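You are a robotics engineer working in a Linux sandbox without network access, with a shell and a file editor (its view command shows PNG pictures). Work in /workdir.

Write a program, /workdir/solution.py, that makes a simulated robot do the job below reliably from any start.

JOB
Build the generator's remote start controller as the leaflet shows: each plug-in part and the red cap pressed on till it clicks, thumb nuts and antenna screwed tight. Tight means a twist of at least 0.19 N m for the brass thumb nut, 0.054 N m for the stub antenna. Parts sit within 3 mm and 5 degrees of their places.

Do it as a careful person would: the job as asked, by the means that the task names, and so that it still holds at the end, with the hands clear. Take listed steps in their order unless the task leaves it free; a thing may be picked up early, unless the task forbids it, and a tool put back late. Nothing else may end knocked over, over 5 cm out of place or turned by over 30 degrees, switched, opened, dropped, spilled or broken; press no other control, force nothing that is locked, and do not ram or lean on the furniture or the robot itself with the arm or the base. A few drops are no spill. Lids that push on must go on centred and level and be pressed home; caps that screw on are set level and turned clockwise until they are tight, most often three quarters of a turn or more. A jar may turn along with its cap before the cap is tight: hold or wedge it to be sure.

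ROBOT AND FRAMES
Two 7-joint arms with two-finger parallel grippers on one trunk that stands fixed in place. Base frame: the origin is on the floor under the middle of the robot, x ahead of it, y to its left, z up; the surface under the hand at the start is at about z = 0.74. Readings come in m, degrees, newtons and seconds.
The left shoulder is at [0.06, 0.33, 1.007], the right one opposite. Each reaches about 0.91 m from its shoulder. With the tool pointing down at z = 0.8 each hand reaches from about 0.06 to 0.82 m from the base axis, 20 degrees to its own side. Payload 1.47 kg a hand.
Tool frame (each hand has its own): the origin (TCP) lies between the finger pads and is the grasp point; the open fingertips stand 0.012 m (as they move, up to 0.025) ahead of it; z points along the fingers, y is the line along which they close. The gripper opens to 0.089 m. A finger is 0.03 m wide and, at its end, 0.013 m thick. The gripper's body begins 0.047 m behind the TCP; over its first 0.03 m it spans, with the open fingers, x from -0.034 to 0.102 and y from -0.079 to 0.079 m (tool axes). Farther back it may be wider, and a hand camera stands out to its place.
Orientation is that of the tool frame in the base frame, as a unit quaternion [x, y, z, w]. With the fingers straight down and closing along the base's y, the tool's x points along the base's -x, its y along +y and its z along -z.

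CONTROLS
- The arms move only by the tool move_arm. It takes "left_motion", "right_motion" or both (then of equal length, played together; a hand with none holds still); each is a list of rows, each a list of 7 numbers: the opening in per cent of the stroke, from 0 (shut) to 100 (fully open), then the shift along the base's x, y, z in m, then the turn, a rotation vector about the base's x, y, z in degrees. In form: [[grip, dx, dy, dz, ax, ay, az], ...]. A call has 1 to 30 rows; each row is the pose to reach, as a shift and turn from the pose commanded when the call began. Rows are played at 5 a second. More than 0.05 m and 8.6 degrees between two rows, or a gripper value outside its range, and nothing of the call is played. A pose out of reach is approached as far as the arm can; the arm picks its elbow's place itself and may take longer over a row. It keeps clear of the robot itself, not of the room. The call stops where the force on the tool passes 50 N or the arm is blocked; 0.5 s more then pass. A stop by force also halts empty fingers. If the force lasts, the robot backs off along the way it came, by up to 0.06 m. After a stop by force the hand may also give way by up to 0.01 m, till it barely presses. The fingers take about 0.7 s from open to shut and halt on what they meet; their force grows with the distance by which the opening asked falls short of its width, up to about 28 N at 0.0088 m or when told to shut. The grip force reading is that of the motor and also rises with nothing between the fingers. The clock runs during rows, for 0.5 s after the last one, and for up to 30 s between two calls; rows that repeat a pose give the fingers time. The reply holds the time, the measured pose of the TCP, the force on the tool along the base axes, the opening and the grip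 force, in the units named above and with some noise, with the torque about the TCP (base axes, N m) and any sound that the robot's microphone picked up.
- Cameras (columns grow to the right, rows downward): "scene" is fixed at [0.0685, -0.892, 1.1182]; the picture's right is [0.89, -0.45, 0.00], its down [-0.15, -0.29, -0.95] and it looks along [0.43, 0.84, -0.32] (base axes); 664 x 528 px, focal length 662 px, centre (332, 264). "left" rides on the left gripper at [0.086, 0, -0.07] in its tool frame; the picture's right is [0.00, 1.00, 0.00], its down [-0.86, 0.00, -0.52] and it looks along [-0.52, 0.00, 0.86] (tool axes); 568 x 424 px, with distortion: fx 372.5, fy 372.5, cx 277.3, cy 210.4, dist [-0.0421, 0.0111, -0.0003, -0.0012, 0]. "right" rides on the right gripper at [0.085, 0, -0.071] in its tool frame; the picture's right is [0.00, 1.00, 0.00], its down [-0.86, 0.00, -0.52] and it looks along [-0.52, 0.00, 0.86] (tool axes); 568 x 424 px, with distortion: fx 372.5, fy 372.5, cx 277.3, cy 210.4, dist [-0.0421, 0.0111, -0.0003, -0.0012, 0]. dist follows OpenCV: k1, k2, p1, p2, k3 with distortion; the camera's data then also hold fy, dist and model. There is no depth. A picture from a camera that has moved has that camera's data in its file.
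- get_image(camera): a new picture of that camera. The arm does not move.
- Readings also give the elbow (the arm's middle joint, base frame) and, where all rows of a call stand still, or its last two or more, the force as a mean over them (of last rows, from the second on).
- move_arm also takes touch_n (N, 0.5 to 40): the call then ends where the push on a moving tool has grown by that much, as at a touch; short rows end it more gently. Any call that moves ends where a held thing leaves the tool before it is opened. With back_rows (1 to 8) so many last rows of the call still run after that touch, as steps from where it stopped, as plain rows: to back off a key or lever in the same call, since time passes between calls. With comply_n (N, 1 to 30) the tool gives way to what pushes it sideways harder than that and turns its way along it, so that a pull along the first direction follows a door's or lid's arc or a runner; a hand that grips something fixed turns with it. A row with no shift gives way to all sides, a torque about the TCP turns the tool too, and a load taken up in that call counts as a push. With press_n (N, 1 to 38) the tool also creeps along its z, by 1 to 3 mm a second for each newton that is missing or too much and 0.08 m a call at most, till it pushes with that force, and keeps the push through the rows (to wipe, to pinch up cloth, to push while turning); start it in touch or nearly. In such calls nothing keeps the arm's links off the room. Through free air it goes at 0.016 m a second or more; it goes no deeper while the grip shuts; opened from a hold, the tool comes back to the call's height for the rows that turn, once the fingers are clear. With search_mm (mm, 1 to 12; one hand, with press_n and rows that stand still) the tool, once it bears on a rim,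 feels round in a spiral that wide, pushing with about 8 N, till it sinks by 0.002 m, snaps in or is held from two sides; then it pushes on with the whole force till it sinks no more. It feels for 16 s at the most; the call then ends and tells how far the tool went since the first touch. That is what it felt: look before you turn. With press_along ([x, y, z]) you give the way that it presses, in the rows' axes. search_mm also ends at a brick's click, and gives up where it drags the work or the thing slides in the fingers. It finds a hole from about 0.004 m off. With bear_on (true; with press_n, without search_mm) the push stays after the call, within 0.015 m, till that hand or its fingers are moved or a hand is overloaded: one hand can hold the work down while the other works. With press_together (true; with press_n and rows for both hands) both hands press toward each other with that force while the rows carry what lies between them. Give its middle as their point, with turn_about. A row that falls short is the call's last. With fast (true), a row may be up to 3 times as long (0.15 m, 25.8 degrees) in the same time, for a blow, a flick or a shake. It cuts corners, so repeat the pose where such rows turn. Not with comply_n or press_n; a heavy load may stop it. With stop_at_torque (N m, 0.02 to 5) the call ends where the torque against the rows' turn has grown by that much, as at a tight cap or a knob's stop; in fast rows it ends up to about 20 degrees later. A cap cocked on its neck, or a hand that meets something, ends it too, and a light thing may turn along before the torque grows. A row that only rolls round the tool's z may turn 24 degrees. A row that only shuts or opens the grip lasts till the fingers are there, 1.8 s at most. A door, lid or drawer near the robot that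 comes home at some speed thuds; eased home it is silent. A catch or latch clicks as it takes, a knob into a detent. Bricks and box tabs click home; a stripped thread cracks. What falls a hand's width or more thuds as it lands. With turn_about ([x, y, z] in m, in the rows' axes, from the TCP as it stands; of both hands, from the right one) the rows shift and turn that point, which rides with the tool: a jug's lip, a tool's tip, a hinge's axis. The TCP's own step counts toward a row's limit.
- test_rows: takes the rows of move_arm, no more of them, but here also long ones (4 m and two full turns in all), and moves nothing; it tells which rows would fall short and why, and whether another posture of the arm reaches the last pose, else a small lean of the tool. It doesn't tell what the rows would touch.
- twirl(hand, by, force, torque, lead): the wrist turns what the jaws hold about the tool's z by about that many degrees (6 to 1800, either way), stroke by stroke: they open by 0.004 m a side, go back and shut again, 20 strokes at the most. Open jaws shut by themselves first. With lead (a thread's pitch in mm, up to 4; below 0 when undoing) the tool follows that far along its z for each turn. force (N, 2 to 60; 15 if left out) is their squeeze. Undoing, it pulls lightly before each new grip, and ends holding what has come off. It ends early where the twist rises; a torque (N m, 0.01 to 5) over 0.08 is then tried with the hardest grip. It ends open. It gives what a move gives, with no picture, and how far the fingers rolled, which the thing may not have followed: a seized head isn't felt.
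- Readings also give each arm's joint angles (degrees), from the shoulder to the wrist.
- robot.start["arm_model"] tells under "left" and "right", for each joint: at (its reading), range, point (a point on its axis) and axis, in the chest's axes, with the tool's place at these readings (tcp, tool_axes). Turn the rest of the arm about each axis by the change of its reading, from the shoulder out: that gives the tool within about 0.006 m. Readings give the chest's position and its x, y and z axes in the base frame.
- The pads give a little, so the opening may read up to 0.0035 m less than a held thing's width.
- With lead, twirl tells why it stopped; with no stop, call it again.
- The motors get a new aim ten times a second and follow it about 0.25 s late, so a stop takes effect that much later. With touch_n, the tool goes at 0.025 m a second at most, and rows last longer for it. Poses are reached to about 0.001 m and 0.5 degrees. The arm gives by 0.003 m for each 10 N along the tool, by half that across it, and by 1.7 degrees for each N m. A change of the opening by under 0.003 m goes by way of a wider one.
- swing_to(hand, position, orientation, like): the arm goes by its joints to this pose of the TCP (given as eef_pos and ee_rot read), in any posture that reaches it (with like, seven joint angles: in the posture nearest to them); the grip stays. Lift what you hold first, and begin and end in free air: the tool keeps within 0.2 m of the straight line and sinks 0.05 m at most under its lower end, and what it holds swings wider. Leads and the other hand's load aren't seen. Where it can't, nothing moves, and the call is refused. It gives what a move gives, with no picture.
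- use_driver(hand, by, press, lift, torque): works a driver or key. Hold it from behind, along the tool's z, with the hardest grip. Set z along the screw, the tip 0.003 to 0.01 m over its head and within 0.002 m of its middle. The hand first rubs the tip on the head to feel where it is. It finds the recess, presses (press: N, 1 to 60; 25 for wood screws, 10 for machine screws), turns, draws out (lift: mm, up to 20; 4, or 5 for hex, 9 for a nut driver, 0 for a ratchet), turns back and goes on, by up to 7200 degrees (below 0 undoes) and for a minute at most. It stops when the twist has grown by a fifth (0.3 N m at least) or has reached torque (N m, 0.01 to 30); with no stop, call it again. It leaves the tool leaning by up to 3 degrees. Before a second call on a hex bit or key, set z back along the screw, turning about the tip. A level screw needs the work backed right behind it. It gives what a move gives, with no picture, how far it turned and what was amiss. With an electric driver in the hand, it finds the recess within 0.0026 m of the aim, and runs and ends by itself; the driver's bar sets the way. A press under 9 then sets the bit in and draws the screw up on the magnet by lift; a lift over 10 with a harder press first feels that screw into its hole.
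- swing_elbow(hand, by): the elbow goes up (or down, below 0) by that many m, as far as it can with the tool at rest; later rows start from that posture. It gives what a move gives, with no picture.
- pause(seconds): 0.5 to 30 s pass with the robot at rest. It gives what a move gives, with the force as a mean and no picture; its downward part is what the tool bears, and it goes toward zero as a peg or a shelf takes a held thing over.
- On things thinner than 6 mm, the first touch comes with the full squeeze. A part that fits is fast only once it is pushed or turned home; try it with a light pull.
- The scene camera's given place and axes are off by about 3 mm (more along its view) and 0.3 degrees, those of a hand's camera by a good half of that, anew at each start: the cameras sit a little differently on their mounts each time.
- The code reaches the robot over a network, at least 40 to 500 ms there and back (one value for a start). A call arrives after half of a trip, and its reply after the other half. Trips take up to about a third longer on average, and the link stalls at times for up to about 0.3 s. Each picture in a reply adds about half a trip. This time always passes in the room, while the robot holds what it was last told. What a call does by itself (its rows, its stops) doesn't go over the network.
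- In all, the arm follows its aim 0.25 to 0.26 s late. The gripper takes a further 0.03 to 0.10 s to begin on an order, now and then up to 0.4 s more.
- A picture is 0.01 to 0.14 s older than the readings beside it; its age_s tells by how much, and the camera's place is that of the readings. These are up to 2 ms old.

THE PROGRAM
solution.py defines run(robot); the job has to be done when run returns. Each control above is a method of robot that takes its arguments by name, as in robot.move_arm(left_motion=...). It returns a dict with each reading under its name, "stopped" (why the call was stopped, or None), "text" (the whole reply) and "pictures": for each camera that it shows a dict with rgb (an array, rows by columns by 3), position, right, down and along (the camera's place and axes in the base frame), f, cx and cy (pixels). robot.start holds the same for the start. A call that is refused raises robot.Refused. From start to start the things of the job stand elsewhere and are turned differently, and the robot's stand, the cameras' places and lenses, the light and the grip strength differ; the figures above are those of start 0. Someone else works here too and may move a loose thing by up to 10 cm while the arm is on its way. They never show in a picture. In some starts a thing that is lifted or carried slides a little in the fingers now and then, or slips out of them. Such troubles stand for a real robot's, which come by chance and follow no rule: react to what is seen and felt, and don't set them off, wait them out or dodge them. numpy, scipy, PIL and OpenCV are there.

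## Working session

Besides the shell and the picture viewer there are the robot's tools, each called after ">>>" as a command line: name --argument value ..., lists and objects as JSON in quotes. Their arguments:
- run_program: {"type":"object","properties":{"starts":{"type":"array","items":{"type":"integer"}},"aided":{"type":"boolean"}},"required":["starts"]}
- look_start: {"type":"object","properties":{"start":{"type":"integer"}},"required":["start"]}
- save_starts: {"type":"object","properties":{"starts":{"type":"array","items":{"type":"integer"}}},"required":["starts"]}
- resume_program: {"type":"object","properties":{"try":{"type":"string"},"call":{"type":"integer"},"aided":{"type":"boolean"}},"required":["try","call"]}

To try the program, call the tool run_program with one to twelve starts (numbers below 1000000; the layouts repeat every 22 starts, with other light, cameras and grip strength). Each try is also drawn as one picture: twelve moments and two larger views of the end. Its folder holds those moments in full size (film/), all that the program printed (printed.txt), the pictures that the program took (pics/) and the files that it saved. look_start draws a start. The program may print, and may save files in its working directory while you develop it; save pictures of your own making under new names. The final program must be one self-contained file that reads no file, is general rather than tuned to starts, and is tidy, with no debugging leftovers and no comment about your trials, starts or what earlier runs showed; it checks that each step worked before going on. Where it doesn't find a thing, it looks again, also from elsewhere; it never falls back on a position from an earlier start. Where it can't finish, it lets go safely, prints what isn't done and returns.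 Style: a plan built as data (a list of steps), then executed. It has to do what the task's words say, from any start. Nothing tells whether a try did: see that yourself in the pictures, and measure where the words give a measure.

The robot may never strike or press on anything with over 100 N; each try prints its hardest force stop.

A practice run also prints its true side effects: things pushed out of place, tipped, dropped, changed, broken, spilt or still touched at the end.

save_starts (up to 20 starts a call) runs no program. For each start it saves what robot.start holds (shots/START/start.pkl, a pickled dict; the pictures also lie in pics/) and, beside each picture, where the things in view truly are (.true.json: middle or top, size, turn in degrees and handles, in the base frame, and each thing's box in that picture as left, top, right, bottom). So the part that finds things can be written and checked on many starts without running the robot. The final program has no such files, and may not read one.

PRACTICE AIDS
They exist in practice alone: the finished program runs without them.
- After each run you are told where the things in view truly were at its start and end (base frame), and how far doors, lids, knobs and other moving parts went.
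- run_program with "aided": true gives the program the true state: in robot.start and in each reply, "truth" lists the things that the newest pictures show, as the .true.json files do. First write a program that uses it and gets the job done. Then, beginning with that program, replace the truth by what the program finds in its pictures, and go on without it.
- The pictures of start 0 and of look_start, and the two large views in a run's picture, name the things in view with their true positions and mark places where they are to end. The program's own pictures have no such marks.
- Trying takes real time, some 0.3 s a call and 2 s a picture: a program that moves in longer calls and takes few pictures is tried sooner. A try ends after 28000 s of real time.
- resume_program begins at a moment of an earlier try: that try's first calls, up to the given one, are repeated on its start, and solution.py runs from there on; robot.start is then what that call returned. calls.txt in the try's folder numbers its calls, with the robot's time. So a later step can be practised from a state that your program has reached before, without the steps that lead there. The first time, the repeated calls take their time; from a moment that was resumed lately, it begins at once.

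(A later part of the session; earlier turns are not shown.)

View /workdir/v/a.jpg

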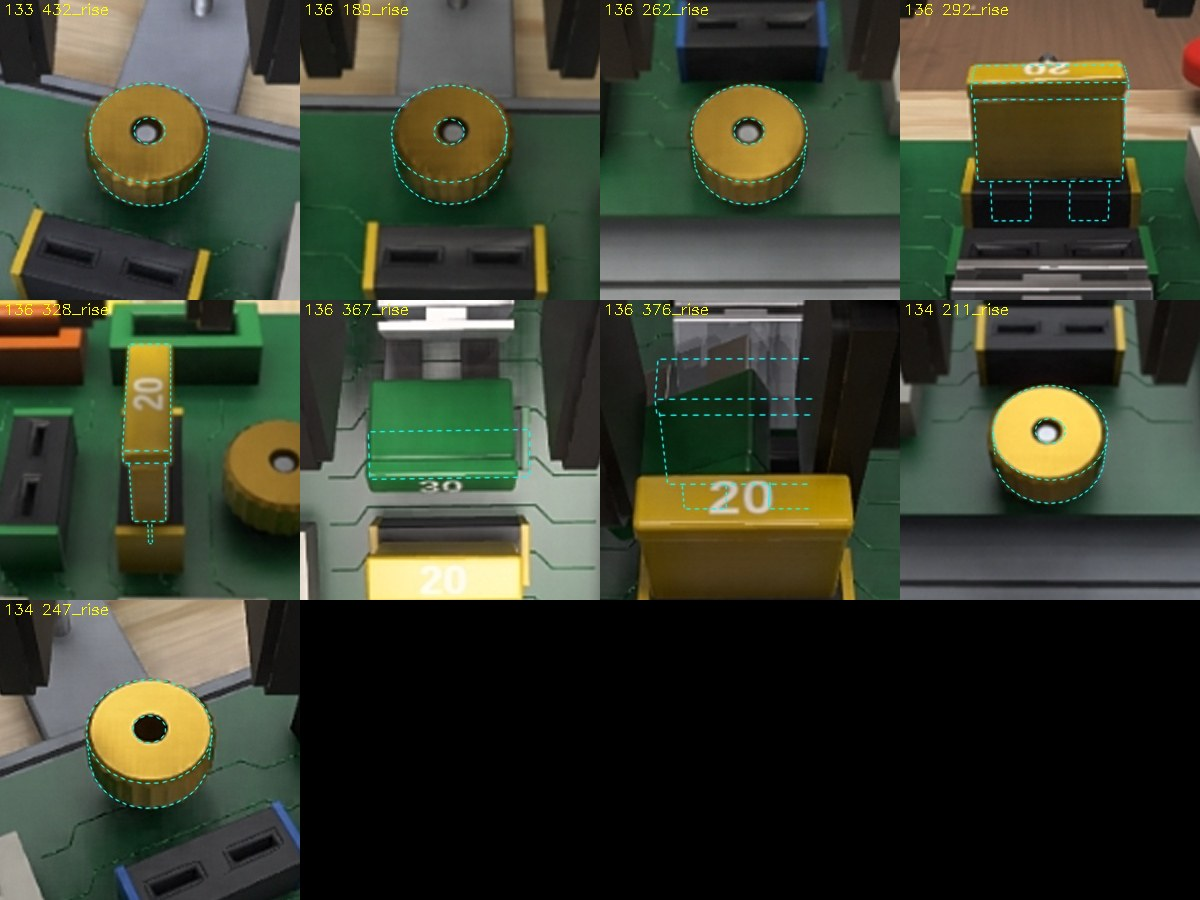

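```bash
cd /workdir; ls; ls src; wc -l src/*.py; ls runs | tail -20; ls shots | head -30; ls shots/0 shots/0/pics 2>/dev/null; free -m
```

```text
__pycache__
ba.py
cal.pkl
colours.pkl
crop.py
crops.py
dat.py
dev.py
dims0.pkl
dims1.pkl
fake.py
fix.pkl
fix2.pkl
fix3.pkl
insp.py
insp_res.pkl
lg.sh
mem.txt
mk.sh
mont.py
old
om.py
parts.pkl
pics
runs
shots
solution.py
src
start0
states
t1.py
t10.py
t11.py
t12.py
t13.py
t14.py
t15.py
t2.py
t3.py
t4.py
t5.py
t6.py
t7.py
t8.py
t9.py
t_kin.py
v
x_all.py
x_cal.py
x_common.py
x_data.py
x_dev.py
x_geo.py
x_geo2.py
x_survey.py
x_survey2.py
x_t1.py
x_t2.py
x_t3.py
x_t4.py
x_t5.py
a_geom.py
b_shape.py
c_models.py
d_view.py
e_kinds.py
f_terrain.py
g_kin.py
h_arm.py
i_search.py
j_grips.py
k_station.py
l_eyes.py
m_hands.py
n_job.py
   105 src/a_geom.py
   199 src/b_shape.py
   153 src/c_models.py
   209 src/d_view.py
    65 src/e_kinds.py
    76 src/f_terrain.py
    65 src/g_kin.py
   129 src/h_arm.py
   347 src/i_search.py
   215 src/j_grips.py
    98 src/k_station.py
   187 src/l_eyes.py
   126 src/m_hands.py
   254 src/n_job.py
  2228 total
016_start3
017_start3
018_start3
019_start20
019_start4
019_start5
019_start7
020_start110
020_start111
020_start112
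020_start113
020_start114
020_start115
020_start116
021_start132
021_start133
021_start134
021_start135
021_start136
021_start137
0
1
10
11
12
13
14
15
16
17
18
19
2
20
21
22
23
3
4
5
6
7
8
9
shots/0:
pics
start.pkl

shots/0/pics:
000_left.json
000_left.png
000_left.true.json
000_right.json
000_right.png
000_right.true.json
000_scene.json
000_scene.png
000_scene.true.json
               total        used        free      shared  buff/cache   available
Mem:            3987         274        3674          13         256        3712
Swap:              0           0           0
```

```bash
cd /workdir; cat src/a_geom.py src/b_shape.py src/c_models.py
```

```text
import collections
import functools
import itertools
import math
import re
from types import SimpleNamespace

import cv2
import numpy as np
from scipy import ndimage
from scipy.spatial import ConvexHull
from scipy.spatial.transform import Rotation

MM = 1e-3
X, Y, Z = np.eye(3)


# ---------------------------------------------------------------- poses

def unit(v):
    v = np.asarray(v, float)
    return v / np.maximum(np.linalg.norm(v, axis=-1, keepdims=True), 1e-12)


def rot(axis, degrees):
    return Rotation.from_rotvec(unit(axis) * math.radians(degrees)).as_matrix()


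def pose(R=None, p=(0, 0, 0)):
    T = np.eye(4)
    if R is not None:
        T[:3, :3] = R
    T[:3, 3] = p
    return T


def shift(x=0.0, y=0.0, z=0.0):
    return pose(p=(x, y, z))


def turn(axis, degrees):
    return pose(rot(axis, degrees))


def inv(T):
    return np.linalg.inv(T)


def apply(T, points):
    """Points (n x 3, or one) under a pose or under a stack of poses."""
    points = np.asarray(points)
    if points.ndim == 1:
        return T[..., :3, :3] @ points + T[..., :3, 3]
    return points @ np.swapaxes(T[..., :3, :3], -1, -2) + T[..., None, :3, 3]


def rotvec(R):
    return Rotation.from_matrix(R).as_rotvec()


def angle_between(A, B):
    """Degrees between the orientations of two poses."""
    cosine = (np.einsum('...ij,...ij->...', A[..., :3, :3], B[..., :3, :3]) - 1) / 2
    return np.degrees(np.arccos(np.clip(cosine, -1, 1)))


def distance(A, B):
    return np.linalg.norm(A[..., :3, 3] - B[..., :3, 3], axis=-1)


def tilt_of(T):
    """Degrees by which a pose's z leans from the vertical."""
    return np.degrees(np.arccos(np.clip(T[..., 2, 2], -1, 1)))


def yaw_of(T):
    return math.degrees(math.atan2(T[1, 0], T[0, 0]))


def nudge(T, step):
    """A pose shifted by step[:3] and turned about its own origin by step[3:] (outer axes)."""
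    step = np.asarray(step, float)
    out = np.array(np.broadcast_to(T, step.shape[:-1] + (4, 4)))
    spin = Rotation.from_rotvec(step[..., 3:].reshape(-1, 3)).as_matrix()
    out[..., :3, :3] = spin.reshape(step.shape[:-1] + (3, 3)) @ out[..., :3, :3]
    out[..., :3, 3] += step[..., :3]
    return out


def step_between(A, B):
    return np.r_[B[:3, 3] - A[:3, 3], rotvec(B[:3, :3] @ A[:3, :3].T)]


def align(a, b):
    """The smallest rotation that takes direction a to direction b."""
    a, b = unit(a), unit(b)
    axis = np.cross(a, b)
    if np.linalg.norm(axis) < 1e-8:
        axis = np.cross(a, X if abs(a[0]) < 0.9 else Y)
    return rot(axis, math.degrees(math.acos(np.clip(a @ b, -1, 1))))


def heading(degrees):
    return np.array([math.cos(math.radians(degrees)), math.sin(math.radians(degrees)), 0.0])


# ---------------------------------------------------------------- shapes (given in mm)

def sphere_points(count):
    k = np.arange(count)
    z = 1 - (2 * k + 1) / count
    return np.c_[np.sqrt(1 - z * z)[:, None] * np.c_[np.cos(2.4 * k), np.sin(2.4 * k)], z]


SIGHTS = sphere_points(300)


def nonzero_first(table):
    """The columns of each row's nonzero values, and those values, padded to equal length."""
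    table = np.array(table, np.float32)
    order = np.argsort(-table, 1)[:, :(table > 0).sum(1).max()]
    return order, np.take_along_axis(table, order, 1)


class Solid:
    """A convex solid between two level polygons. Flat ones are marks on a surface."""

    def __init__(self, lower, upper, material, smooth=False):
        n = len(lower)
        self.material = material
        self.corners = v = np.vstack([lower, upper]) * MM
        ring = np.arange(n)
        after, before = np.roll(ring, -1), np.roll(ring, 1)
        sides = unit(np.cross(v[after] - v[ring], v[ring + n] - v[ring]))
        self.normals = np.vstack([sides, -Z, Z])
        self.offsets = np.r_[np.sum(sides * v[:n], 1), -v[0, 2], v[n, 2]]
        self.faces = [[i, j, j + n, i + n] for i, j in zip(ring, after)] + [list(ring), list(ring + n)]
        # each edge: its two corners, its two faces, and whether it shows only as an outline
        self.edges = np.vstack([np.c_[ring, after, ring, 0 * ring + n, 0 * ring],
                                np.c_[ring + n, after + n, ring, 0 * ring + n + 1, 0 * ring],
                                np.c_[ring, ring + n, before, ring, 0 * ring + smooth]])
        self.flat = np.ptp(v, axis=0).min() < 0.15 * MM

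    def face_points(self, face, pitch):
        """Points spread over a face, and the area that each stands for."""
        v = self.corners[self.faces[face]]
        area = np.linalg.norm(np.cross(v, np.roll(v, -1, 0)).sum(0)) / 2
        k = np.arange(max(1, round(area / pitch ** 2)))[:, None]
        s, t = (k + 0.5) / len(k), (0.5 + 0.618034 * k) % 1
        if len(v) == 4:
            s, t = (s, t) if np.linalg.norm(v[1] - v[0]) > np.linalg.norm(v[3] - v[0]) else (t, s)
            points = (v[0] * (1 - s) + v[1] * s) * (1 - t) + (v[3] * (1 - s) + v[2] * s) * t
        else:
            radius = np.linalg.norm(v[0] - v.mean(0)) * np.sqrt(s) * (len(k) > 1)
            points = v.mean(0) + radius * (np.cos(2 * np.pi * t) * X + np.sin(2 * np.pi * t) * Y)
        return points, area / len(points)


def box(material, width, depth, z0, z1, x=0.0, y=0.0, top=None):
    corners = np.array([(-1, -1), (1, -1), (1, 1), (-1, 1)]) / 2
    width1, depth1, x1, y1 = top or (width, depth, x, y)
    return Solid(np.c_[corners * (width, depth) + (x, y), [z0] * 4],
                 np.c_[corners * (width1, depth1) + (x1, y1), [z1] * 4], material)


def disc(material, diameter, z0, z1, x=0.0, y=0.0, top=None):
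    a = np.linspace(0, 2 * np.pi, 24 if diameter > 12 else 12, endpoint=False)
    ring = np.c_[np.cos(a), np.sin(a)] / 2
    return Solid(np.c_[ring * diameter + (x, y), 0 * a + z0], np.c_[ring * (top or diameter) + (x, y), 0 * a + z1],
                 material, smooth=True)


def patch(material, width, depth, z, x=0.0, y=0.0):
    return box(material, width, depth, z, z + 0.05, x, y)


def spot(material, diameter, z, x=0.0, y=0.0):
    return disc(material, diameter, z, z + 0.05, x, y)


class Hull:
    """The planes of several placed convex solids, to tell what they hide or contain."""

    def __init__(self, placed):
        self.placed = placed
        if placed:
            normals = [s.normals @ T[:3, :3].T for s, T in placed]
            self.offsets = np.concatenate([s.offsets + n @ T[:3, 3] for n, (s, T) in zip(normals, placed)]).astype(np.float32)
            self.normals = np.vstack(normals).astype(np.float32)
            self.first = np.cumsum([0] + [len(n) for n in normals[:-1]])

    def heights(self, points):
        return self.normals @ points.T.astype(np.float32) - self.offsets[:, None]

    def depth(self, points):
        """How deep each point lies inside (below 0: outside)."""
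        if not self.placed:
            return np.full(len(points), -1.0)
        return -np.maximum.reduceat(self.heights(points), self.first).min(0)

    def hides(self, points, eye, margin=-0.1 * MM):
        """Whether the solids, grown by the margin, lie between the eye and each point."""
        if not self.placed or not len(points):
            return np.zeros(len(points), bool)
        here = self.heights(points) - np.float32(margin)
        slope = self.heights(eye[None]) - np.float32(margin) - here
        t = -here / np.where(np.abs(slope) < 1e-9, np.float32(1e-9), slope)
        enters = np.maximum.reduceat(np.where(slope < 0, t, 0), self.first)
        leaves = np.minimum.reduceat(np.where(slope >= 0, t, 1), self.first)
        return (np.maximum(enters, 0) < np.minimum(leaves, 1)).any(0)


class Shape:
    """A thing made of solids, with points along its edges and on its faces, `pitch` mm apart."""

    def __init__(self, solids, pitch):
        self.solids, self.pitch = solids, pitch * MM
        self.bulk = [s for s in solids if not s.flat]
        self.opaque = [s for s in self.bulk if s.material != 'clear']
        self.hull = Hull([(s, np.eye(4)) for s in self.opaque])
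        self.corners = np.vstack([s.corners for s in self.bulk])
        self.low, self.high = self.corners.min(0), self.corners.max(0)
        self.middle = (self.low + self.high) / 2
        self.radius = np.linalg.norm(self.corners - self.middle, axis=1).max()

    def shown_faces(self, solid):
        if solid.material == 'clear':
            return []
        if not solid.flat:
            return range(len(solid.faces))
        broad = np.abs(solid.normals[:, np.argmin(np.ptp(solid.corners, axis=0))]) > 0.9
        return np.flatnonzero(broad & (self.hull.depth(solid.corners.mean(0) + 0.3 * MM * solid.normals) < 0))

    def edges(self):
        rows = []
        for solid in self.solids:
            shown = self.shown_faces(solid)
            for i, j, f, g, outline in solid.edges:
                a, b = solid.corners[i], solid.corners[j]
                length = np.linalg.norm(b - a)
                if length > 0.5 * MM and (f in shown or g in shown) and solid.material != 'print':
                    f, g = (f, g) if f in shown else (g, f)
                    lighter = (solid.normals[g] * (solid.material in ('hole', 'slot'))
                               - (solid.normals[f] + solid.normals[g]) * (solid.material == 'paper'))
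                    n = max(1, round(2 * length / self.pitch))
                    facing = solid.normals[f if solid.flat else g]
                    row = np.r_[(b - a) / n, solid.normals[f], facing, lighter, outline]
                    rows += [np.r_[a + (b - a) * (k + 0.5) / n, row] for k in range(n)]
        rows = np.array(rows)
        rows = rows[self.hull.depth(rows[:, :3]) < 0.1 * MM]
        points, spans, one_side, other_side, lighter_side = np.split(rows[:, :15], 5, axis=1)
        return SimpleNamespace(points=points, spans=spans, one_side=one_side, other_side=other_side,
                               lighter_side=lighter_side, outline_only=rows[:, 15] > 0)

    def skin(self):
        marks = Hull([(s, np.eye(4)) for s in self.solids if s.flat])
        points, areas, materials = [], [], []
        for solid in self.solids:
            for face in self.shown_faces(solid):
                spread, area = solid.face_points(face, self.pitch)
                outside = spread + 0.03 * MM * solid.normals[face]
                spread = spread[(self.hull.depth(outside) < 0) & (marks.depth(outside) < 0)]
                points.append(spread)
                areas.append(np.tile(area * solid.normals[face], (len(spread), 1)))
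                materials += [solid.material] * len(spread)
        return SimpleNamespace(points=np.vstack(points), areas=np.vstack(areas), materials=np.array(materials))

    def looks(self):
        """A few hundred of the skin's points, and the area (mm2) that each shows along each of the SIGHTS."""
        skin, large = self.skin, self.radius > 0.06
        count = 900 if large else 450
        size = np.linalg.norm(skin.areas, axis=1) * (unit(skin.areas)[:, 2] > -0.5 if large else 1)
        picks, counts = np.unique(np.searchsorted(np.cumsum(size), np.linspace(0, size.sum(), count + 2)[1:-1]), return_counts=True)
        points, areas = skin.points[picks], unit(skin.areas[picks]) * counts[:, None] * size.sum() / count / MM ** 2
        order, areas = nonzero_first([np.maximum(areas @ sight, 0) * ~self.hull.hides(points, 100 * sight) for sight in SIGHTS])
        return SimpleNamespace(points=points.astype(np.float32)[order], areas=areas,
                               materials=np.array([MATERIAL_INDEX[m] for m in skin.materials[picks]], np.int8)[order])

    def lines(self):
        """The edges' points, and the length (mm) that each shows along each of the SIGHTS."""
        spans = self.edges.spans
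        lengths = np.zeros((len(SIGHTS), len(spans)))
        for row, sight in zip(lengths, SIGHTS):
            seen = self.edges_seen(100 * sight)
            row[seen] = np.linalg.norm(np.cross(spans[seen], sight), axis=1) / MM
        order, lengths = nonzero_first(lengths)
        return SimpleNamespace(points=self.edges.points.astype(np.float32)[order], spans=spans.astype(np.float32)[order], lengths=lengths)

    def outside(self):
        """Points all over the shape, to check for collisions."""
        return np.vstack([self.corners, self.edges.points[::2], self.skin.points])

    def edges_seen(self, eye):
        """The edge points that show from a place given in the shape's own frame."""
        edges = self.edges
        sight = unit(eye - edges.points)
        a, b = np.sum(sight * edges.one_side, 1), np.sum(sight * edges.other_side, 1)
        seen = np.flatnonzero(np.where(edges.outline_only, a * b < 0, np.maximum(a, b) > 0.05))
        return seen[~self.hull.hides(edges.points[seen], eye)]

# ---------------------------------------------------------------- the things of the job
# Each has x to the right and y away from the robot when it is in its place. A part's
# origin is the middle of the face that it rests on there.

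SIDES = (-1, 1)
CORNERS = list(itertools.product(SIDES, SIDES))
PLATE_TOP, POST_TOP, SOCKET_TOP, BOARD_TOP, COVER_TOP, EAR_TOP, TRAY_TOP = 18, 28, 16.2, 2.2, 70, 3.5, 20
BOARD_STUD, EAR_STUD = 87, 148
RELAY_X, RELAY_Y, FRONT_Y = (-66, -22, 22, 66), 46, -48
FUSE_X = {'yellow': -58, 'green': -33, 'red': 33, 'blue': 58}
BLOCK_X, BLOCK_POLES = {'green': -66, 'orange': -24}, {'green': 4, 'orange': 3}
MODULE_X = {'blue': 21, 'red': 66}
CAP_STEM, ANTENNA_STUD = (-75, -45), (80, 50)
TRAY_SLOTS = (-78, -26, 26, 78)


def base_shape():
    solids = [box('wood', 349, 199.4, 0, 12), box('grey', 230.3, 170.3, 12, PLATE_TOP), patch('yellow', 100.4, 12, 12, 0, -93.6),
              disc('metal', 4.8, POST_TOP, 35.4, -93, 62)]
    for a in SIDES:
        solids += [box('grey', 47.2, 31.2, 12, PLATE_TOP, a * 138.3), disc('metal', 4.8, PLATE_TOP, 35.2, a * EAR_STUD),
                   disc('grey', 12, PLATE_TOP, POST_TOP, a * BOARD_STUD), disc('metal', 5, POST_TOP, 43.1, a * BOARD_STUD),
                   patch('hole', 1.8, 147.8, PLATE_TOP + 0.3, a * 110.45), patch('hole', 207.6, 1.8, PLATE_TOP + 0.3, 0, a * 80.45)]
    for a, b in CORNERS:
        solids += [disc('grey', 12, PLATE_TOP, POST_TOP, a * 93, b * 62), spot('metal', 5.8, PLATE_TOP, a * 40, b * 55)]
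    return Shape(solids, 9)


def board_shape():
    top = SOCKET_TOP
    solids = [box('pcb', 199.8, 139.3, 0, BOARD_TOP), box('metal', 24, 26, BOARD_TOP, 30)]
    solids += [spot('any', 8, BOARD_TOP, x, y) for x, y in ((-BOARD_STUD, 0), (BOARD_STUD, 0), (-93, 62))]
    for x in RELAY_X:
        solids += [box('cream', 27.5, 29.8, BOARD_TOP, top, x, RELAY_Y)]
        solids += [patch('hole', 5.6, 2.2, top, x + a * 5.6, RELAY_Y + b * 7) for a, b in CORNERS]
    for colour, x in FUSE_X.items():
        solids += [box('black', 13.2, 31, BOARD_TOP, top, x)]
        for b in SIDES:
            solids += [box(colour, 13.2, 1.7, BOARD_TOP, top, x, b * 16.35), patch('hole', 2.3, 9, top, x, b * 8)]
    for colour, x in BLOCK_X.items():
        width = 7.6 * BLOCK_POLES[colour]
        solids += [box(colour, width + 7.7, 17.8, BOARD_TOP, top, x, FRONT_Y), patch('hole', width - 3, 9.2, top, x, FRONT_Y)]
    for x in MODULE_X.values():
        solids += [box('black', 39.7, 27.7, BOARD_TOP, top, x, FRONT_Y),
                   patch('hole', 25.7, 2.9, top, x, FRONT_Y + 8), patch('hole', 15.6, 2.9, top, x, FRONT_Y - 8)]
    return Shape(solids, 6)


def cover_shape():
    top = COVER_TOP
    solids = [box('clear', 228, 168, 0, top), box('grey', 68.3, 16.1, top, 89.3),
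              disc('yellow', 42, top, 74.9, *CAP_STEM), disc('black', 7.7, 74.9, 84.4, *CAP_STEM),
              disc('brass', 13, top, 72.8, *ANTENNA_STUD), disc('brass', 5, 72.8, 81.1, *ANTENNA_STUD)]
    for a in SIDES:
        solids += [box('grey', 228, 2, 0, 6, 0, a * 83), box('grey', 2, 164, 0, 6, a * 113),
                   box('grey', 47.8, 30, 0, EAR_TOP, a * 137.9), spot('hole', 8, EAR_TOP, a * EAR_STUD)]
    return Shape(solids, 6)


def tray_shape():
    solids = [box('wood', 220, 220, 2, TRAY_TOP)]
    for x in TRAY_SLOTS:
        solids += [patch('slot', 17.3, 16.9, TRAY_TOP, x, 75), patch('slot', 2.7, 25.8, TRAY_TOP, x)]
    for x, width, depth in ((-80, 28.1, 9.3), (-28, 20.3, 9.3), (23, 25.6, 19.1), (80, 25.6, 19.1)):
        solids += [patch('slot', width, depth, TRAY_TOP, x, -75)]
    return Shape(solids, 10)


def peg_board_shape():
    pegs = [(x, -30) for x in (-84, -28, 28, 84)] + [(-50, 30), (50, 30)]
    return Shape([box('wood', 220, 120, 1, 18)] + [disc('wood', 4.5, 18, 26, *p) for p in pegs], 10)


def leaflet_shape():
    return Shape([box('paper', 424, 210, 0, 264, 0, 105, top=(424, 4, 0, 160))], 24)


def relay_shape():
    return Shape([box('black', 21, 27.3, 3.3, 31.9), box('cream', 21.8, 28, 0, 3.3), patch('black', 19, 25, -0.05),
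                  patch('print', 16, 14, 31.9)] + [box('metal', 4.6, 1, -8, 0, a * 5.5, b * 7) for a, b in CORNERS], 4)


def fuse_shape(colour):
    return Shape([box(colour, 6.6, 28.5, 0, 18.2), box(colour, 8.6, 29.1, 18.2, 21.6)]
                 + [box('metal', 0.8, 8, -11.1, 0, 0, b * 8) for b in SIDES], 3.5)


def block_shape(colour):
    poles = BLOCK_POLES[colour]
    solids = [box(colour, 7.6 * poles - 0.4, 14.7, 0, 17.8), box(colour, 7.6 * poles - 4.6, 7.3, -8, 0)]
    for x in 7.6 * (np.arange(poles) - (poles - 1) / 2):
        solids += [disc('metal', 4.8, 17.8, 18.7, x, 2.1, top=3.8), box('hole', 4.8, 0.05, 5, 12, x, -7.375)]
    return Shape(solids, 3.5)


def module_shape(colour):
    on_top = {'blue': [box('metal', 18.4, 17.8, 9.7, 13.6, -5.2)],
              'red': [box('black', 12, 16, 9.7, 13.6, -8), disc('cream', 9.8, 9.7, 13.5, 9)]}
    return Shape([box('black', 30, 22.8, 0, 7.9), box(colour, 35.9, 26, 7.9, 9.7), box('metal', 24, 1.2, -7.3, 0, 0, 8),
                  box('metal', 14, 1.2, -7.3, 0, 0, -8)] + on_top[colour], 3.5)


def nut_shape():
    return Shape([disc('brass', 13.6, 0, 4.7), disc('brass', 24.4, 4.7, 14.4), spot('hole', 6.5, 14.4), spot('hole', 6.5, -0.05)], 3.5)


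def cap_shape():
    return Shape([disc('red', 20, 0, 12), disc('red', 37.6, 12, 19.6), disc('red', 37.6, 19.6, 24.2, top=18), spot('hole', 8, -0.05)], 4.5)


def antenna_shape():
    return Shape([disc('black', 14, 0, 22), disc('black', 14, 22, 27.5, top=9.7), disc('black', 9.7, 27.5, 85, top=8.2)], 4)


def fingertip(gap):
    """How far the fingertips stand ahead of the TCP at an opening."""
    return (math.sqrt(55 ** 2 - (gap / MM / 2 - 8.9) ** 2) - 30) * MM


@functools.cache
def fingers_shape(gap_mm):
    tip, solids = fingertip(gap_mm * MM) / MM, []
    for b in SIDES:
        y = gap_mm / 2
        solids += [box('black', 31, 7, tip - 38, tip, 0, b * (y + 3.5)), box('black', 15, 6, tip - 38, tip - 3, 0, b * (y + 10))]
    return Shape(solids, 4)


def knuckles(gap_mm):
    tip, y = fingertip(gap_mm * MM) / MM, gap_mm / 2
    return [box('black', 30, 32, tip - 70, tip - 33, 0, b * (y + 16), top=(30, 15, 0, b * (y + 7.5))) for b in SIDES]


@functools.cache
def palm_shape(gap_mm):
    """The gripper behind its fingers, with the camera and the wrist."""
    solids = [box('grey', 76, 96, -155, -45, top=(65, 104, -1.5, 0)), disc('grey', 78, -270, -155), box('black', 16, 176, -86, -40),
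              box('black', 26, 38, -120, -80, -44), box('black', 38, 28, -97, -64, 93), box('black', 40, 12, -120, -88, 55)]
    return Shape(solids + knuckles(gap_mm), 11)


@functools.cache
def palm_outline(gap_mm):
    """Points on the front of the gripper's body, about 10 mm apart."""
    points = palm_shape(10 * math.ceil(gap_mm / 10)).outside
    points = points[points[:, 2] > -0.13]
    return points[np.unique(np.round(points / (14 * MM)), axis=0, return_index=True)[1]]


@functools.cache
def gripper_outline(gap_mm):
    return np.vstack([fingers_shape(gap_mm).outside[::4], palm_shape(10 * math.ceil(gap_mm / 10)).outside[::2]])
```

```bash
cd /workdir; cat src/d_view.py src/e_kinds.py src/f_terrain.py src/g_kin.py
```

```text
# ---------------------------------------------------------------- pictures

class Camera:
    """A hand camera: the correction to its stated place, and its colour cast."""

    def __init__(self):
        self.fix = np.eye(4)
        self.balance = np.ones(3)
        self.materials = self.room = self.rays = None


class View:
    """A picture, with the gripper that stands in it."""

    def __init__(self, picture, camera, gripper=None):
        self.rgb, self.camera = np.ascontiguousarray(picture['rgb']), camera
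        axes = np.array([picture['right'], picture['down'], picture['along']], float).T
        self.stated = pose(Rotation.from_matrix(axes).as_matrix(), picture['position'])
        self.f = np.array([picture['f'], picture.get('fy', picture['f'])], np.float32)
        self.centre = np.array([picture['cx'], picture['cy']], np.float32)
        self.dist = [float(d) for d in picture.get('dist', [0] * 5)]
        self.size = np.array(self.rgb.shape[1::-1])
        self.gripper = gripper or Hull([])

    @property
    def place(self):
        return self.stated @ self.camera.fix

    @property
    def eye(self):
        return self.place[:3, 3]

    def bins(self):
        return colour_bins(cv2.GaussianBlur(self.rgb.astype(np.float32), (3, 3), 0.6))

    def open(self):
        """The pixels that show the room rather than the gripper."""
        covered = np.zeros(self.rgb.shape[:2], np.uint8)
        for solid, T in self.gripper.placed:
            self.paint(covered, apply(T, solid.corners))
        return np.pad(cv2.dilate(covered, np.ones((13, 13), np.uint8))[1:-1, 1:-1] == 0, 1)

    def paint(self, mask, corners):
        """Fills the outline of a convex solid in a mask."""
        local = apply(inv(self.place), corners)
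        if local[:, 2].min() > 0.01:
            cv2.fillConvexPoly(mask, cv2.convexHull(np.round(self.pixels(local)).astype(np.int32)), 1)

    def depths(self, placed):
        """How far along the camera's axis each pixel meets one of the placed solids."""
        if self.camera.rays is None:
            grid = (np.stack(np.meshgrid(*map(np.arange, self.size)), -1) - self.centre) / self.f
            flat = cv2.undistortPoints(grid.reshape(-1, 1, 2), np.eye(3), np.array(self.dist)).reshape(grid.shape)
            self.camera.rays = np.dstack([flat, np.ones(grid.shape[:2])]).astype(np.float32)
        depths, to_camera = np.full(self.rgb.shape[:2], 9, np.float32), inv(self.place)
        for solid, T in placed:
            T = to_camera @ T
            uv = self.pixels(apply(T, solid.corners))
            (u0, v0), (u1, v1) = np.clip([uv.min(0), uv.max(0) + 2], 0, self.size).astype(int)
            normals = solid.normals @ T[:3, :3].T
            slopes = np.einsum('nk,vuk->nvu', normals.astype(np.float32), self.camera.rays[v0:v1, u0:u1]) + np.float32(1e-9)
            meets = np.float32(solid.offsets + normals @ T[:3, 3])[:, None, None] / slopes
            enters, leaves = np.where(slopes < 0, meets, 0).max(0), np.where(slopes > 0, meets, 9).min(0)
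            np.minimum(depths[v0:v1, u0:u1], np.where(enters < leaves, enters, 9), out=depths[v0:v1, u0:u1])
        return depths

    def edge_field(self):
        """The picture's edges, thinned: their strength in the direction of twice their angle."""
        image = cv2.GaussianBlur(self.rgb.astype(np.float32), None, 0.7)
        x, y = (cv2.Sobel(image, -1, *order, scale=1 / 8) for order in ((1, 0), (0, 1)))
        field = np.dstack([np.sum(x * x - y * y, 2), np.sum(2 * x * y, 2)])
        power, angle = np.linalg.norm(field, axis=2), np.arctan2(field[..., 1], field[..., 0]) / 2
        uv, across = np.stack(np.meshgrid(*map(np.arange, self.size)), -1), np.dstack([np.cos(angle), np.sin(angle)])
        ridge = (power >= sample(power, uv + across)) & (power > sample(power, uv - across))
        return field * (ridge / (power + np.float32(6 ** 2)))[..., None]

    def pixels(self, local):
        """Pixels of points given in the camera's frame."""
        z = np.maximum(local[..., 2], 1e-3)
        x, y = local[..., 0] / z, local[..., 1] / z
        k1, k2, p1, p2, k3 = self.dist
        r = np.minimum(x * x + y * y, 1.5)
        radial = 1 + r * (k1 + r * (k2 + r * k3)) + 2 * (p1 * y + p2 * x)
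        return np.stack([x * radial + p2 * r, y * radial + p1 * r], -1) * self.f + self.centre

    def project(self, points):
        return self.pixels(apply(inv(self.place), points))

    def inside(self, uv, border=3):
        return np.all((uv >= border) & (uv < self.size - border), -1)

    def shows(self, points, others=None, border=3):
        """Whether each point is in the picture and hidden by neither the gripper nor the other things."""
        local = apply(inv(self.place), points)
        keep = self.inside(self.pixels(local), border) & (local[:, 2] > 0.03)
        keep[keep] = ~self.gripper.hides(points[keep], self.eye)
        if others:
            keep[keep] = ~others.hides(points[keep], self.eye, margin=-0.4 * MM)
        return keep


def sample(image, uv, border=0):
    """An image's values at pixels (rows x columns x 2)."""
    return cv2.remap(image, uv.astype(np.float32), None, cv2.INTER_LINEAR, borderValue=border)


def edge_matches(shape, T, view, reach, others=None):
    """Pairs the shape's visible edge points with the picture's edges within `reach` pixels."""
    place = view.place
    seen = shape.edges_seen(apply(inv(T), view.eye))
    seen = seen[view.shows(apply(T, shape.edges.points[seen]), others, reach + 3)]
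    if len(seen) < 3:
        return None
    to_camera = inv(place) @ T
    local = apply(to_camera, shape.edges.points[seen])
    uv = view.pixels(local)
    along = view.pixels(local + shape.edges.spans[seen] @ to_camera[:3, :3].T) - uv
    length = np.linalg.norm(along, axis=1)
    along = unit(along)
    across = along[:, ::-1] * (1, -1)
    lighter = view.pixels(local + MM * shape.edges.lighter_side[seen] @ to_camera[:3, :3].T) - uv
    lighter = np.sign(np.sum(lighter * across, 1))[:, None]
    steps = np.arange(-2 * reach - 2, 2 * reach + 3) / 2
    lines = uv[:, None] + steps[:, None] * across[:, None]
    side = (along * np.minimum(length / 3, 1.5)[:, None])[:, None]
    colours = sum(sample(view.rgb, lines + k * side).astype(np.float32) for k in (-1, 0, 1)) / 3
    change = colours[:, 2:] - colours[:, :-2]
    slope = np.where(lighter == 0, np.linalg.norm(change, axis=2), np.maximum(lighter * change.sum(2), 0) / 1.7)
    slope = cv2.GaussianBlur(slope, (3, 1), 0.7)
    left, mid, right = slope[:, :-2], slope[:, 1:-1], slope[:, 2:]
    merit = mid ** np.where(lighter == 0, 0.5, 1) * np.exp(-0.5 * (steps[2:-2] / (0.7 * reach)) ** 2)
    merit *= (mid >= left) & (mid > right)
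    best = np.arange(len(uv)), merit.argmax(1)
    curve = np.minimum(left[best] - 2 * mid[best] + right[best], -1e-6)
    miss = steps[2:-2][best[1]] + 0.25 * np.clip((left[best] - right[best]) / curve, -1, 1)
    strength = np.where(merit[best] > 0, mid[best] ** 2 / (mid[best] ** 2 + 10.0 ** 2), 0)
    pull = np.c_[across, -np.sum(across * local[:, :2], 1) / local[:, 2]] * (view.f[0] / local[:, 2:])
    weight = strength * np.minimum(length, 4) / (1 + (miss / (0.3 * reach)) ** 2) ** 2
    return SimpleNamespace(points=apply(place, local), local=local, pull=pull, miss=miss, strength=strength,
                           length=length, weight=weight, dark=lighter[:, 0] != 0)


def pose_columns(match, view, origin):
    """How a shift and a turn about `origin` move the matched points across their edges."""
    pull = match.pull @ view.place[:3, :3].T
    return np.hstack([pull, np.cross(match.points - origin, pull)])


FREE = np.array([10 * MM] * 3 + [0.5] * 3)
NEAR = np.array([1 * MM] * 3 + [0.05] * 3)
LEVEL = np.array([10 * MM, 10 * MM, 1e-6, 1e-6, 1e-6, 0.5])
RESTING = np.array([2 * MM, 2 * MM, 0.2 * MM, 1e-3, 1e-3, 0.1])


def fit_edges(shape, T, views, reaches=(4, 3, 2, 2), others=None, sigma=FREE, anchor=None, axes=np.eye(3)):
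    """The pose at which the shape's edges lie on those of the pictures.

    `sigma` (three shifts and three turns, along `axes`) holds it near `anchor`, or else near its first pose."""
    centre = shift(*shape.middle)
    anchor = (T if anchor is None else anchor) @ centre
    frame = np.kron(np.eye(2), axes)
    stiffness = frame @ np.diag(1 / np.asarray(sigma) ** 2) @ frame.T
    for reach in reaches:
        H, g = stiffness, stiffness @ step_between(T @ centre, anchor)
        for view in views:
            match = edge_matches(shape, T, view, reach, others)
            if match:
                J = pose_columns(match, view, apply(T, shape.middle))
                H, g = H + J.T @ (J * match.weight[:, None]), g + J.T @ (match.weight * match.miss)
        T = nudge(T @ centre, np.linalg.solve(H, g)) @ inv(centre)
    return T


def edge_support(shape, T, views, others=None):
    """The length of the shape's edges, in mm, that the pictures confirm, and that they should show."""
    found = total = 0.0
    for view in views:
        match = edge_matches(shape, T, view, 2, others)
        if match:
            lengths = match.length * match.local[:, 2] / view.f[0] / MM
            found += np.sum(lengths * match.strength * np.exp(-0.5 * (match.miss / 0.8) ** 2))
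            total += lengths.sum()
    return found, total


def calibrate(shape, T, views, reaches=(10, 9, 8, 7, 6, 5, 4, 3, 3, 2, 2, 2)):
    """Fits the cameras' corrections together with the pose of a level thing, which it returns."""
    cameras = list(dict.fromkeys(view.camera for view in views))
    first = T
    for reach in reaches:
        stiffness = 1 / np.r_[0.02, 0.02, 1e-6, 1e-6, 1e-6, 0.2, ([0.0015] * 3 + [0.002] * 3) * len(cameras)] ** 2
        H = np.diag(stiffness)
        g = stiffness * np.concatenate([step_between(T, first)] + [step_between(c.fix, np.eye(4)) for c in cameras])
        for view in views:
            match = edge_matches(shape, T, view, reach)
            if match:
                slots = np.r_[0:6, 6 * cameras.index(view.camera) + np.arange(6, 12)]
                J = np.hstack([pose_columns(match, view, T[:3, 3]), -match.pull, -np.cross(match.local, match.pull)])
                weight = match.weight * np.where(match.dark, 1, 0.05 if reach > 3 else 0.5)
                H[np.ix_(slots, slots)] += J.T @ (J * weight[:, None])
                g[slots] += J.T @ (weight * match.miss)
        steps = np.linalg.solve(H, g).reshape(-1, 6)
        T = nudge(T, steps[0])
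        for camera, step in zip(cameras, steps[1:]):
            camera.fix = camera.fix @ nudge(np.eye(4), step)
    return T

# ---------------------------------------------------------------- kinds of things

class Kind:
    """A kind of thing.

    key: the material it is spotted by; folds: in how many turns about z it looks the same; level: the height at
    which a large thing is sought; handle: the solid to hold it by, with the fingers above `floor`."""

    def __init__(self, name, shape, key, folds=1, count=1, level=0, handle=None, floor=-1e3):
        self.name, self.shape, self.key, self.count = name, shape, key, count
        self.level, self.handle, self.floor = level * MM, handle, floor * MM
        self.large, self.round = shape.radius > 0.06, folds > 2
        self.symmetries = np.array([turn(Z, 360 * k / folds) for k in range(folds)])

    def key_point(self):
        """The middle of what shows of the key material."""
        skin = self.shape.skin
        weights = (skin.materials == self.key) * (np.maximum(skin.areas[:, 2], 0) if self.large else np.linalg.norm(skin.areas, axis=1))
        return weights @ skin.points / weights.sum()

    def handle_points(self):
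        solids = self.shape.bulk if self.handle is None else [self.shape.solids[self.handle]]
        shape = Shape(solids, 4)
        return np.vstack([shape.corners, shape.edges.points[::2], shape.skin.points])

    def weight_point(self):
        return np.average([s.corners.mean(0) for s in self.shape.bulk], 0, [ConvexHull(s.corners).volume for s in self.shape.bulk])

    def footing(self, down):
        """How far inside its points of support it has its weight when it lies with `down` downward."""
        points = (self.shape.corners - self.weight_point) @ align(down, -Z).T
        feet = points[points[:, 2] < points[:, 2].min() + 0.1 * MM, :2]
        return (feet @ np.array([heading(a)[:2] for a in range(0, 360, 5)]).T).max(0).min()

    def rests(self):
        """The orientations in which it stays put on a level surface, the upright one first."""
        downs = ConvexHull(self.shape.corners).equations[:, :3]
        footings, kept = [self.footing(down) for down in downs], []
        for down, footing in sorted(zip(downs, footings), key=lambda pair: -pair[1]):
            down = np.round(down) if np.abs(down).max() > 0.9997 else down
            down = np.array([np.hypot(*down[:2]), 0, down[2]]) if self.round else down
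            if footing > 0.3 * MM and all((self.symmetries[:, :3, :3] @ known @ down).max() < 0.98 for known in kept):
                kept.append(down)
        return np.array([pose(align(down, -Z)) for down in sorted(kept, key=lambda down: down[2])])


BASE = Kind('base', base_shape(), 'grey', level=15)
TRAY = Kind('tray', tray_shape(), 'wood', level=18)
PEG_BOARD = Kind('peg board', peg_board_shape(), 'wood', level=16)
LEAFLET = Kind('leaflet', leaflet_shape(), 'paper')
BOARD = Kind('circuit board', board_shape(), 'pcb', level=9, handle=1, floor=SOCKET_TOP + 1.5)
COVER = Kind('clear cover', cover_shape(), 'yellow', handle=1, floor=COVER_TOP + 2)
FUSES = {c: Kind(f'{c} blade fuse', fuse_shape(c), c, folds=2) for c in FUSE_X}
BLOCKS = {c: Kind(f'{c} terminal block', block_shape(c), c) for c in BLOCK_X}
MODULES = {c: Kind(f'{c} {use} module', module_shape(c), c) for c, use in (('blue', 'wireless'), ('red', 'timer'))}
RELAY = Kind('cube relay', relay_shape(), 'black', folds=2, count=4)
NUT = Kind('brass thumb nut', nut_shape(), 'brass', folds=24, count=4)
CAP = Kind('red mushroom cap', cap_shape(), 'red', folds=24)
ANTENNA = Kind('stub antenna', antenna_shape(), 'black', folds=24, handle=2, floor=30)
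PARTS = [*FUSES.values(), *BLOCKS.values(), *MODULES.values(), RELAY, NUT, CAP, ANTENNA]

# ---------------------------------------------------------------- what stands on the table

class Thing:
    """A thing of some kind at a pose."""

    def __init__(self, kind, T):
        self.kind, self.name, self.shape, self.T = kind, kind.name, kind.shape, T
        self.fitted = self.sure = False
        self.moves = 0
        self.views = []
        self.raised = None

    @property
    def centre(self):
        return apply(self.T, self.shape.middle)

    def become(self, kind):
        """Turns out to be of another kind, in the same place."""
        self.__init__(kind, self.T @ shift(*(self.shape.middle - kind.shape.middle)))

    def relief(self):
        """The thing's top over the terrain's grid: its first cell and the heights."""
        if self.raised is None or self.raised[0] is not self.T:
            corners = Terrain.cells(apply(self.T, self.shape.corners))
            first = corners.min(0)
            tops = np.zeros(corners.max(0) - first + 1)
            for solid in self.shape.bulk:
                cells = Terrain.cells(apply(self.T, solid.corners))
                (i0, j0), (i1, j1) = cells.min(0), cells.max(0) + 1
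                x, y = Terrain.ORIGIN[0] + MM * np.arange(i0, i1)[:, None], Terrain.ORIGIN[1] + MM * np.arange(j0, j1)
                normals = solid.normals @ self.T[:3, :3].T
                top, bottom = np.inf, -np.inf
                for n, offset in zip(normals, solid.offsets + normals @ self.T[:3, 3]):
                    z = (offset + 0.3 * MM * np.hypot(n[0], n[1]) - n[0] * x - n[1] * y) / (n[2] if abs(n[2]) > 1e-6 else 1e-6)
                    top, bottom = (np.minimum(top, z), bottom) if n[2] >= -1e-6 else (top, np.maximum(bottom, z))
                part = tops[i0 - first[0]:i1 - first[0], j0 - first[1]:j1 - first[1]]
                np.maximum(part, np.where(top >= bottom, top, 0), out=part)
            self.raised = self.T, first, np.round(tops / Terrain.UNIT).astype(np.int16)
        return self.raised[1:]


class Terrain:
    """The height of the table and the things on it, on a 1 mm grid, widened by several radii."""
    ORIGIN, SIZE, UNIT = np.array([0.0, -0.85]), np.array([1200, 1700]), 0.1 * MM
    RADII = (1, 2, 3, 5, 8, 14, 22)

    def __init__(self, table, things):
        self.table = table
        heights = np.full(self.SIZE, round(table / self.UNIT), np.int16)
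        for thing in things:
            (i, j), tops = thing.relief()
            part = heights[i:i + tops.shape[0], j:j + tops.shape[1]]
            np.maximum(part, tops, out=part)
        self.layers = {0: heights}
        for radius in range(1, self.RADII[-1] + 1):
            heights = cv2.dilate(heights, cv2.getStructuringElement(cv2.MORPH_CROSS if radius % 2 else cv2.MORPH_RECT, (3, 3)))
            if radius in self.RADII:
                self.layers[radius] = heights

    @classmethod
    def cells(cls, points):
        return np.clip(((points[..., :2] - cls.ORIGIN) / MM + 0.5).astype(int), 0, cls.SIZE - 1)

    def height(self, points, radius=0):
        cells = self.cells(points)
        return self.layers[radius][cells[..., 0], cells[..., 1]] * self.UNIT

    def room(self, points, steep=1.0, radii=(0, 5, 8, 14, 22)):
        """The clearance of each set of points (sets x points x 3). Room below them counts `steep` times."""
        cells = self.cells(points) @ (self.SIZE[1], 1)
        room = np.full(points.shape[:-2], -np.inf)
        for radius in radii:
            above = (points[..., 2] - self.layers[radius].ravel()[cells] * self.UNIT).min(-1)
            room = np.maximum(room, np.minimum(radius * MM, steep * above))
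        return room
# ---------------------------------------------------------------- arm kinematics

class Kinematics:
    """One arm's forward and inverse kinematics, for many poses at once (joints in degrees)."""

    def __init__(self, model, chest):
        self.zero = np.array(model['at'], float)
        self.limits = np.array(model['range'], float)
        self.points = apply(chest, np.array(model['point'], float))
        self.axes = unit(np.array(model['axis'], float)) @ chest[:3, :3].T
        tool_axes = Rotation.from_matrix(np.array(model['tool_axes'], float).T).as_matrix()
        self.tool = chest @ pose(tool_axes, model['tcp'])
        self.shoulder = self.points[0]
        self.cross = np.array([np.cross(np.eye(3), a) for a in self.axes])

    def forward(self, joints):
        """Tool poses, and the points and directions of the joints' axes."""
        angles = np.radians(joints - self.zero)
        T = np.tile(np.eye(4), (len(joints), 1, 1))
        points, axes = np.empty((2, len(joints), 7, 3))
        for i, K in enumerate(self.cross):
            points[:, i] = apply(T, self.points[i])
            axes[:, i] = T[:, :3, :3] @ self.axes[i]
            a = angles[:, i, None, None]
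            link = np.tile(np.eye(4), (len(joints), 1, 1))
            link[:, :3, :3] += np.sin(a) * K + (1 - np.cos(a)) * (K @ K)
            link[:, :3, 3] = self.points[i] - link[:, :3, :3] @ self.points[i]
            T = T @ link
        return T @ self.tool, points, axes

    def seeds(self, targets):
        """Elbow-up postures that point the arm at the targets."""
        wrist = targets[:, :3, 3] - 0.25 * targets[:, :3, 2] - self.shoulder
        joints = np.tile([0.0, 30, 0, 100, 0, 50, 0], (len(targets), 1))
        joints[:, 0] = np.degrees(np.arctan2(wrist[:, 1], wrist[:, 0])) * np.sign(self.axes[0, 2])
        T, _, axes = self.forward(joints)
        sine = np.einsum('ni,ni->n', np.cross(T[:, :3, 1], targets[:, :3, 1]), axes[:, 6])
        cosine = np.einsum('ni,ni->n', T[:, :3, 1], targets[:, :3, 1])
        joints[:, 6] = np.degrees(np.arctan2(sine, cosine))
        return joints

    def inverse(self, targets, start=None, rounds=40):
        """Postures for a stack of tool poses, and whether each pose is reached."""
        joints = self.seeds(targets) if start is None else np.array(np.broadcast_to(start, (len(targets), 7)), float)
        low, high = self.limits[:, 0] + 6, self.limits[:, 1] - 6
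        low[3] = 36
        weight = np.array([1, 1, 0.5, 1, 1, 1, 1.0])
        for k in range(rounds):
            T, points, axes = self.forward(joints)
            spin = Rotation.from_matrix(targets[:, :3, :3] @ T[:, :3, :3].transpose(0, 2, 1)).as_rotvec()
            error = np.hstack([targets[:, :3, 3] - T[:, :3, 3], 0.25 * spin])
            J = np.concatenate([np.cross(axes, T[:, None, :3, 3] - points), 0.25 * axes], 2).transpose(0, 2, 1) * weight
            pull = np.zeros_like(joints)
            if start is None and k < rounds - 10:
                pull[:, 2] = 0.5 * np.radians(35 - joints[:, 2])
            error_left = error - np.einsum('nij,nj->ni', J, pull)
            gram = J @ J.transpose(0, 2, 1) + 2e-4 * np.eye(6)
            step = (pull + np.einsum('nji,nj->ni', J, np.linalg.solve(gram, error_left[..., None])[..., 0])) * weight
            step *= np.minimum(1, 0.4 / np.maximum(np.abs(step).max(1, keepdims=True), 1e-9))
            joints += np.degrees(step)
            joints[:, :6] = np.clip(joints[:, :6], low[:6], high[:6])
        if start is None:
            joints[:, 6] = (joints[:, 6] + 180) % 360 - 180
        return joints, (np.linalg.norm(error, axis=1) < 1e-3) & (np.abs(joints[:, 6]) < high[6])
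```

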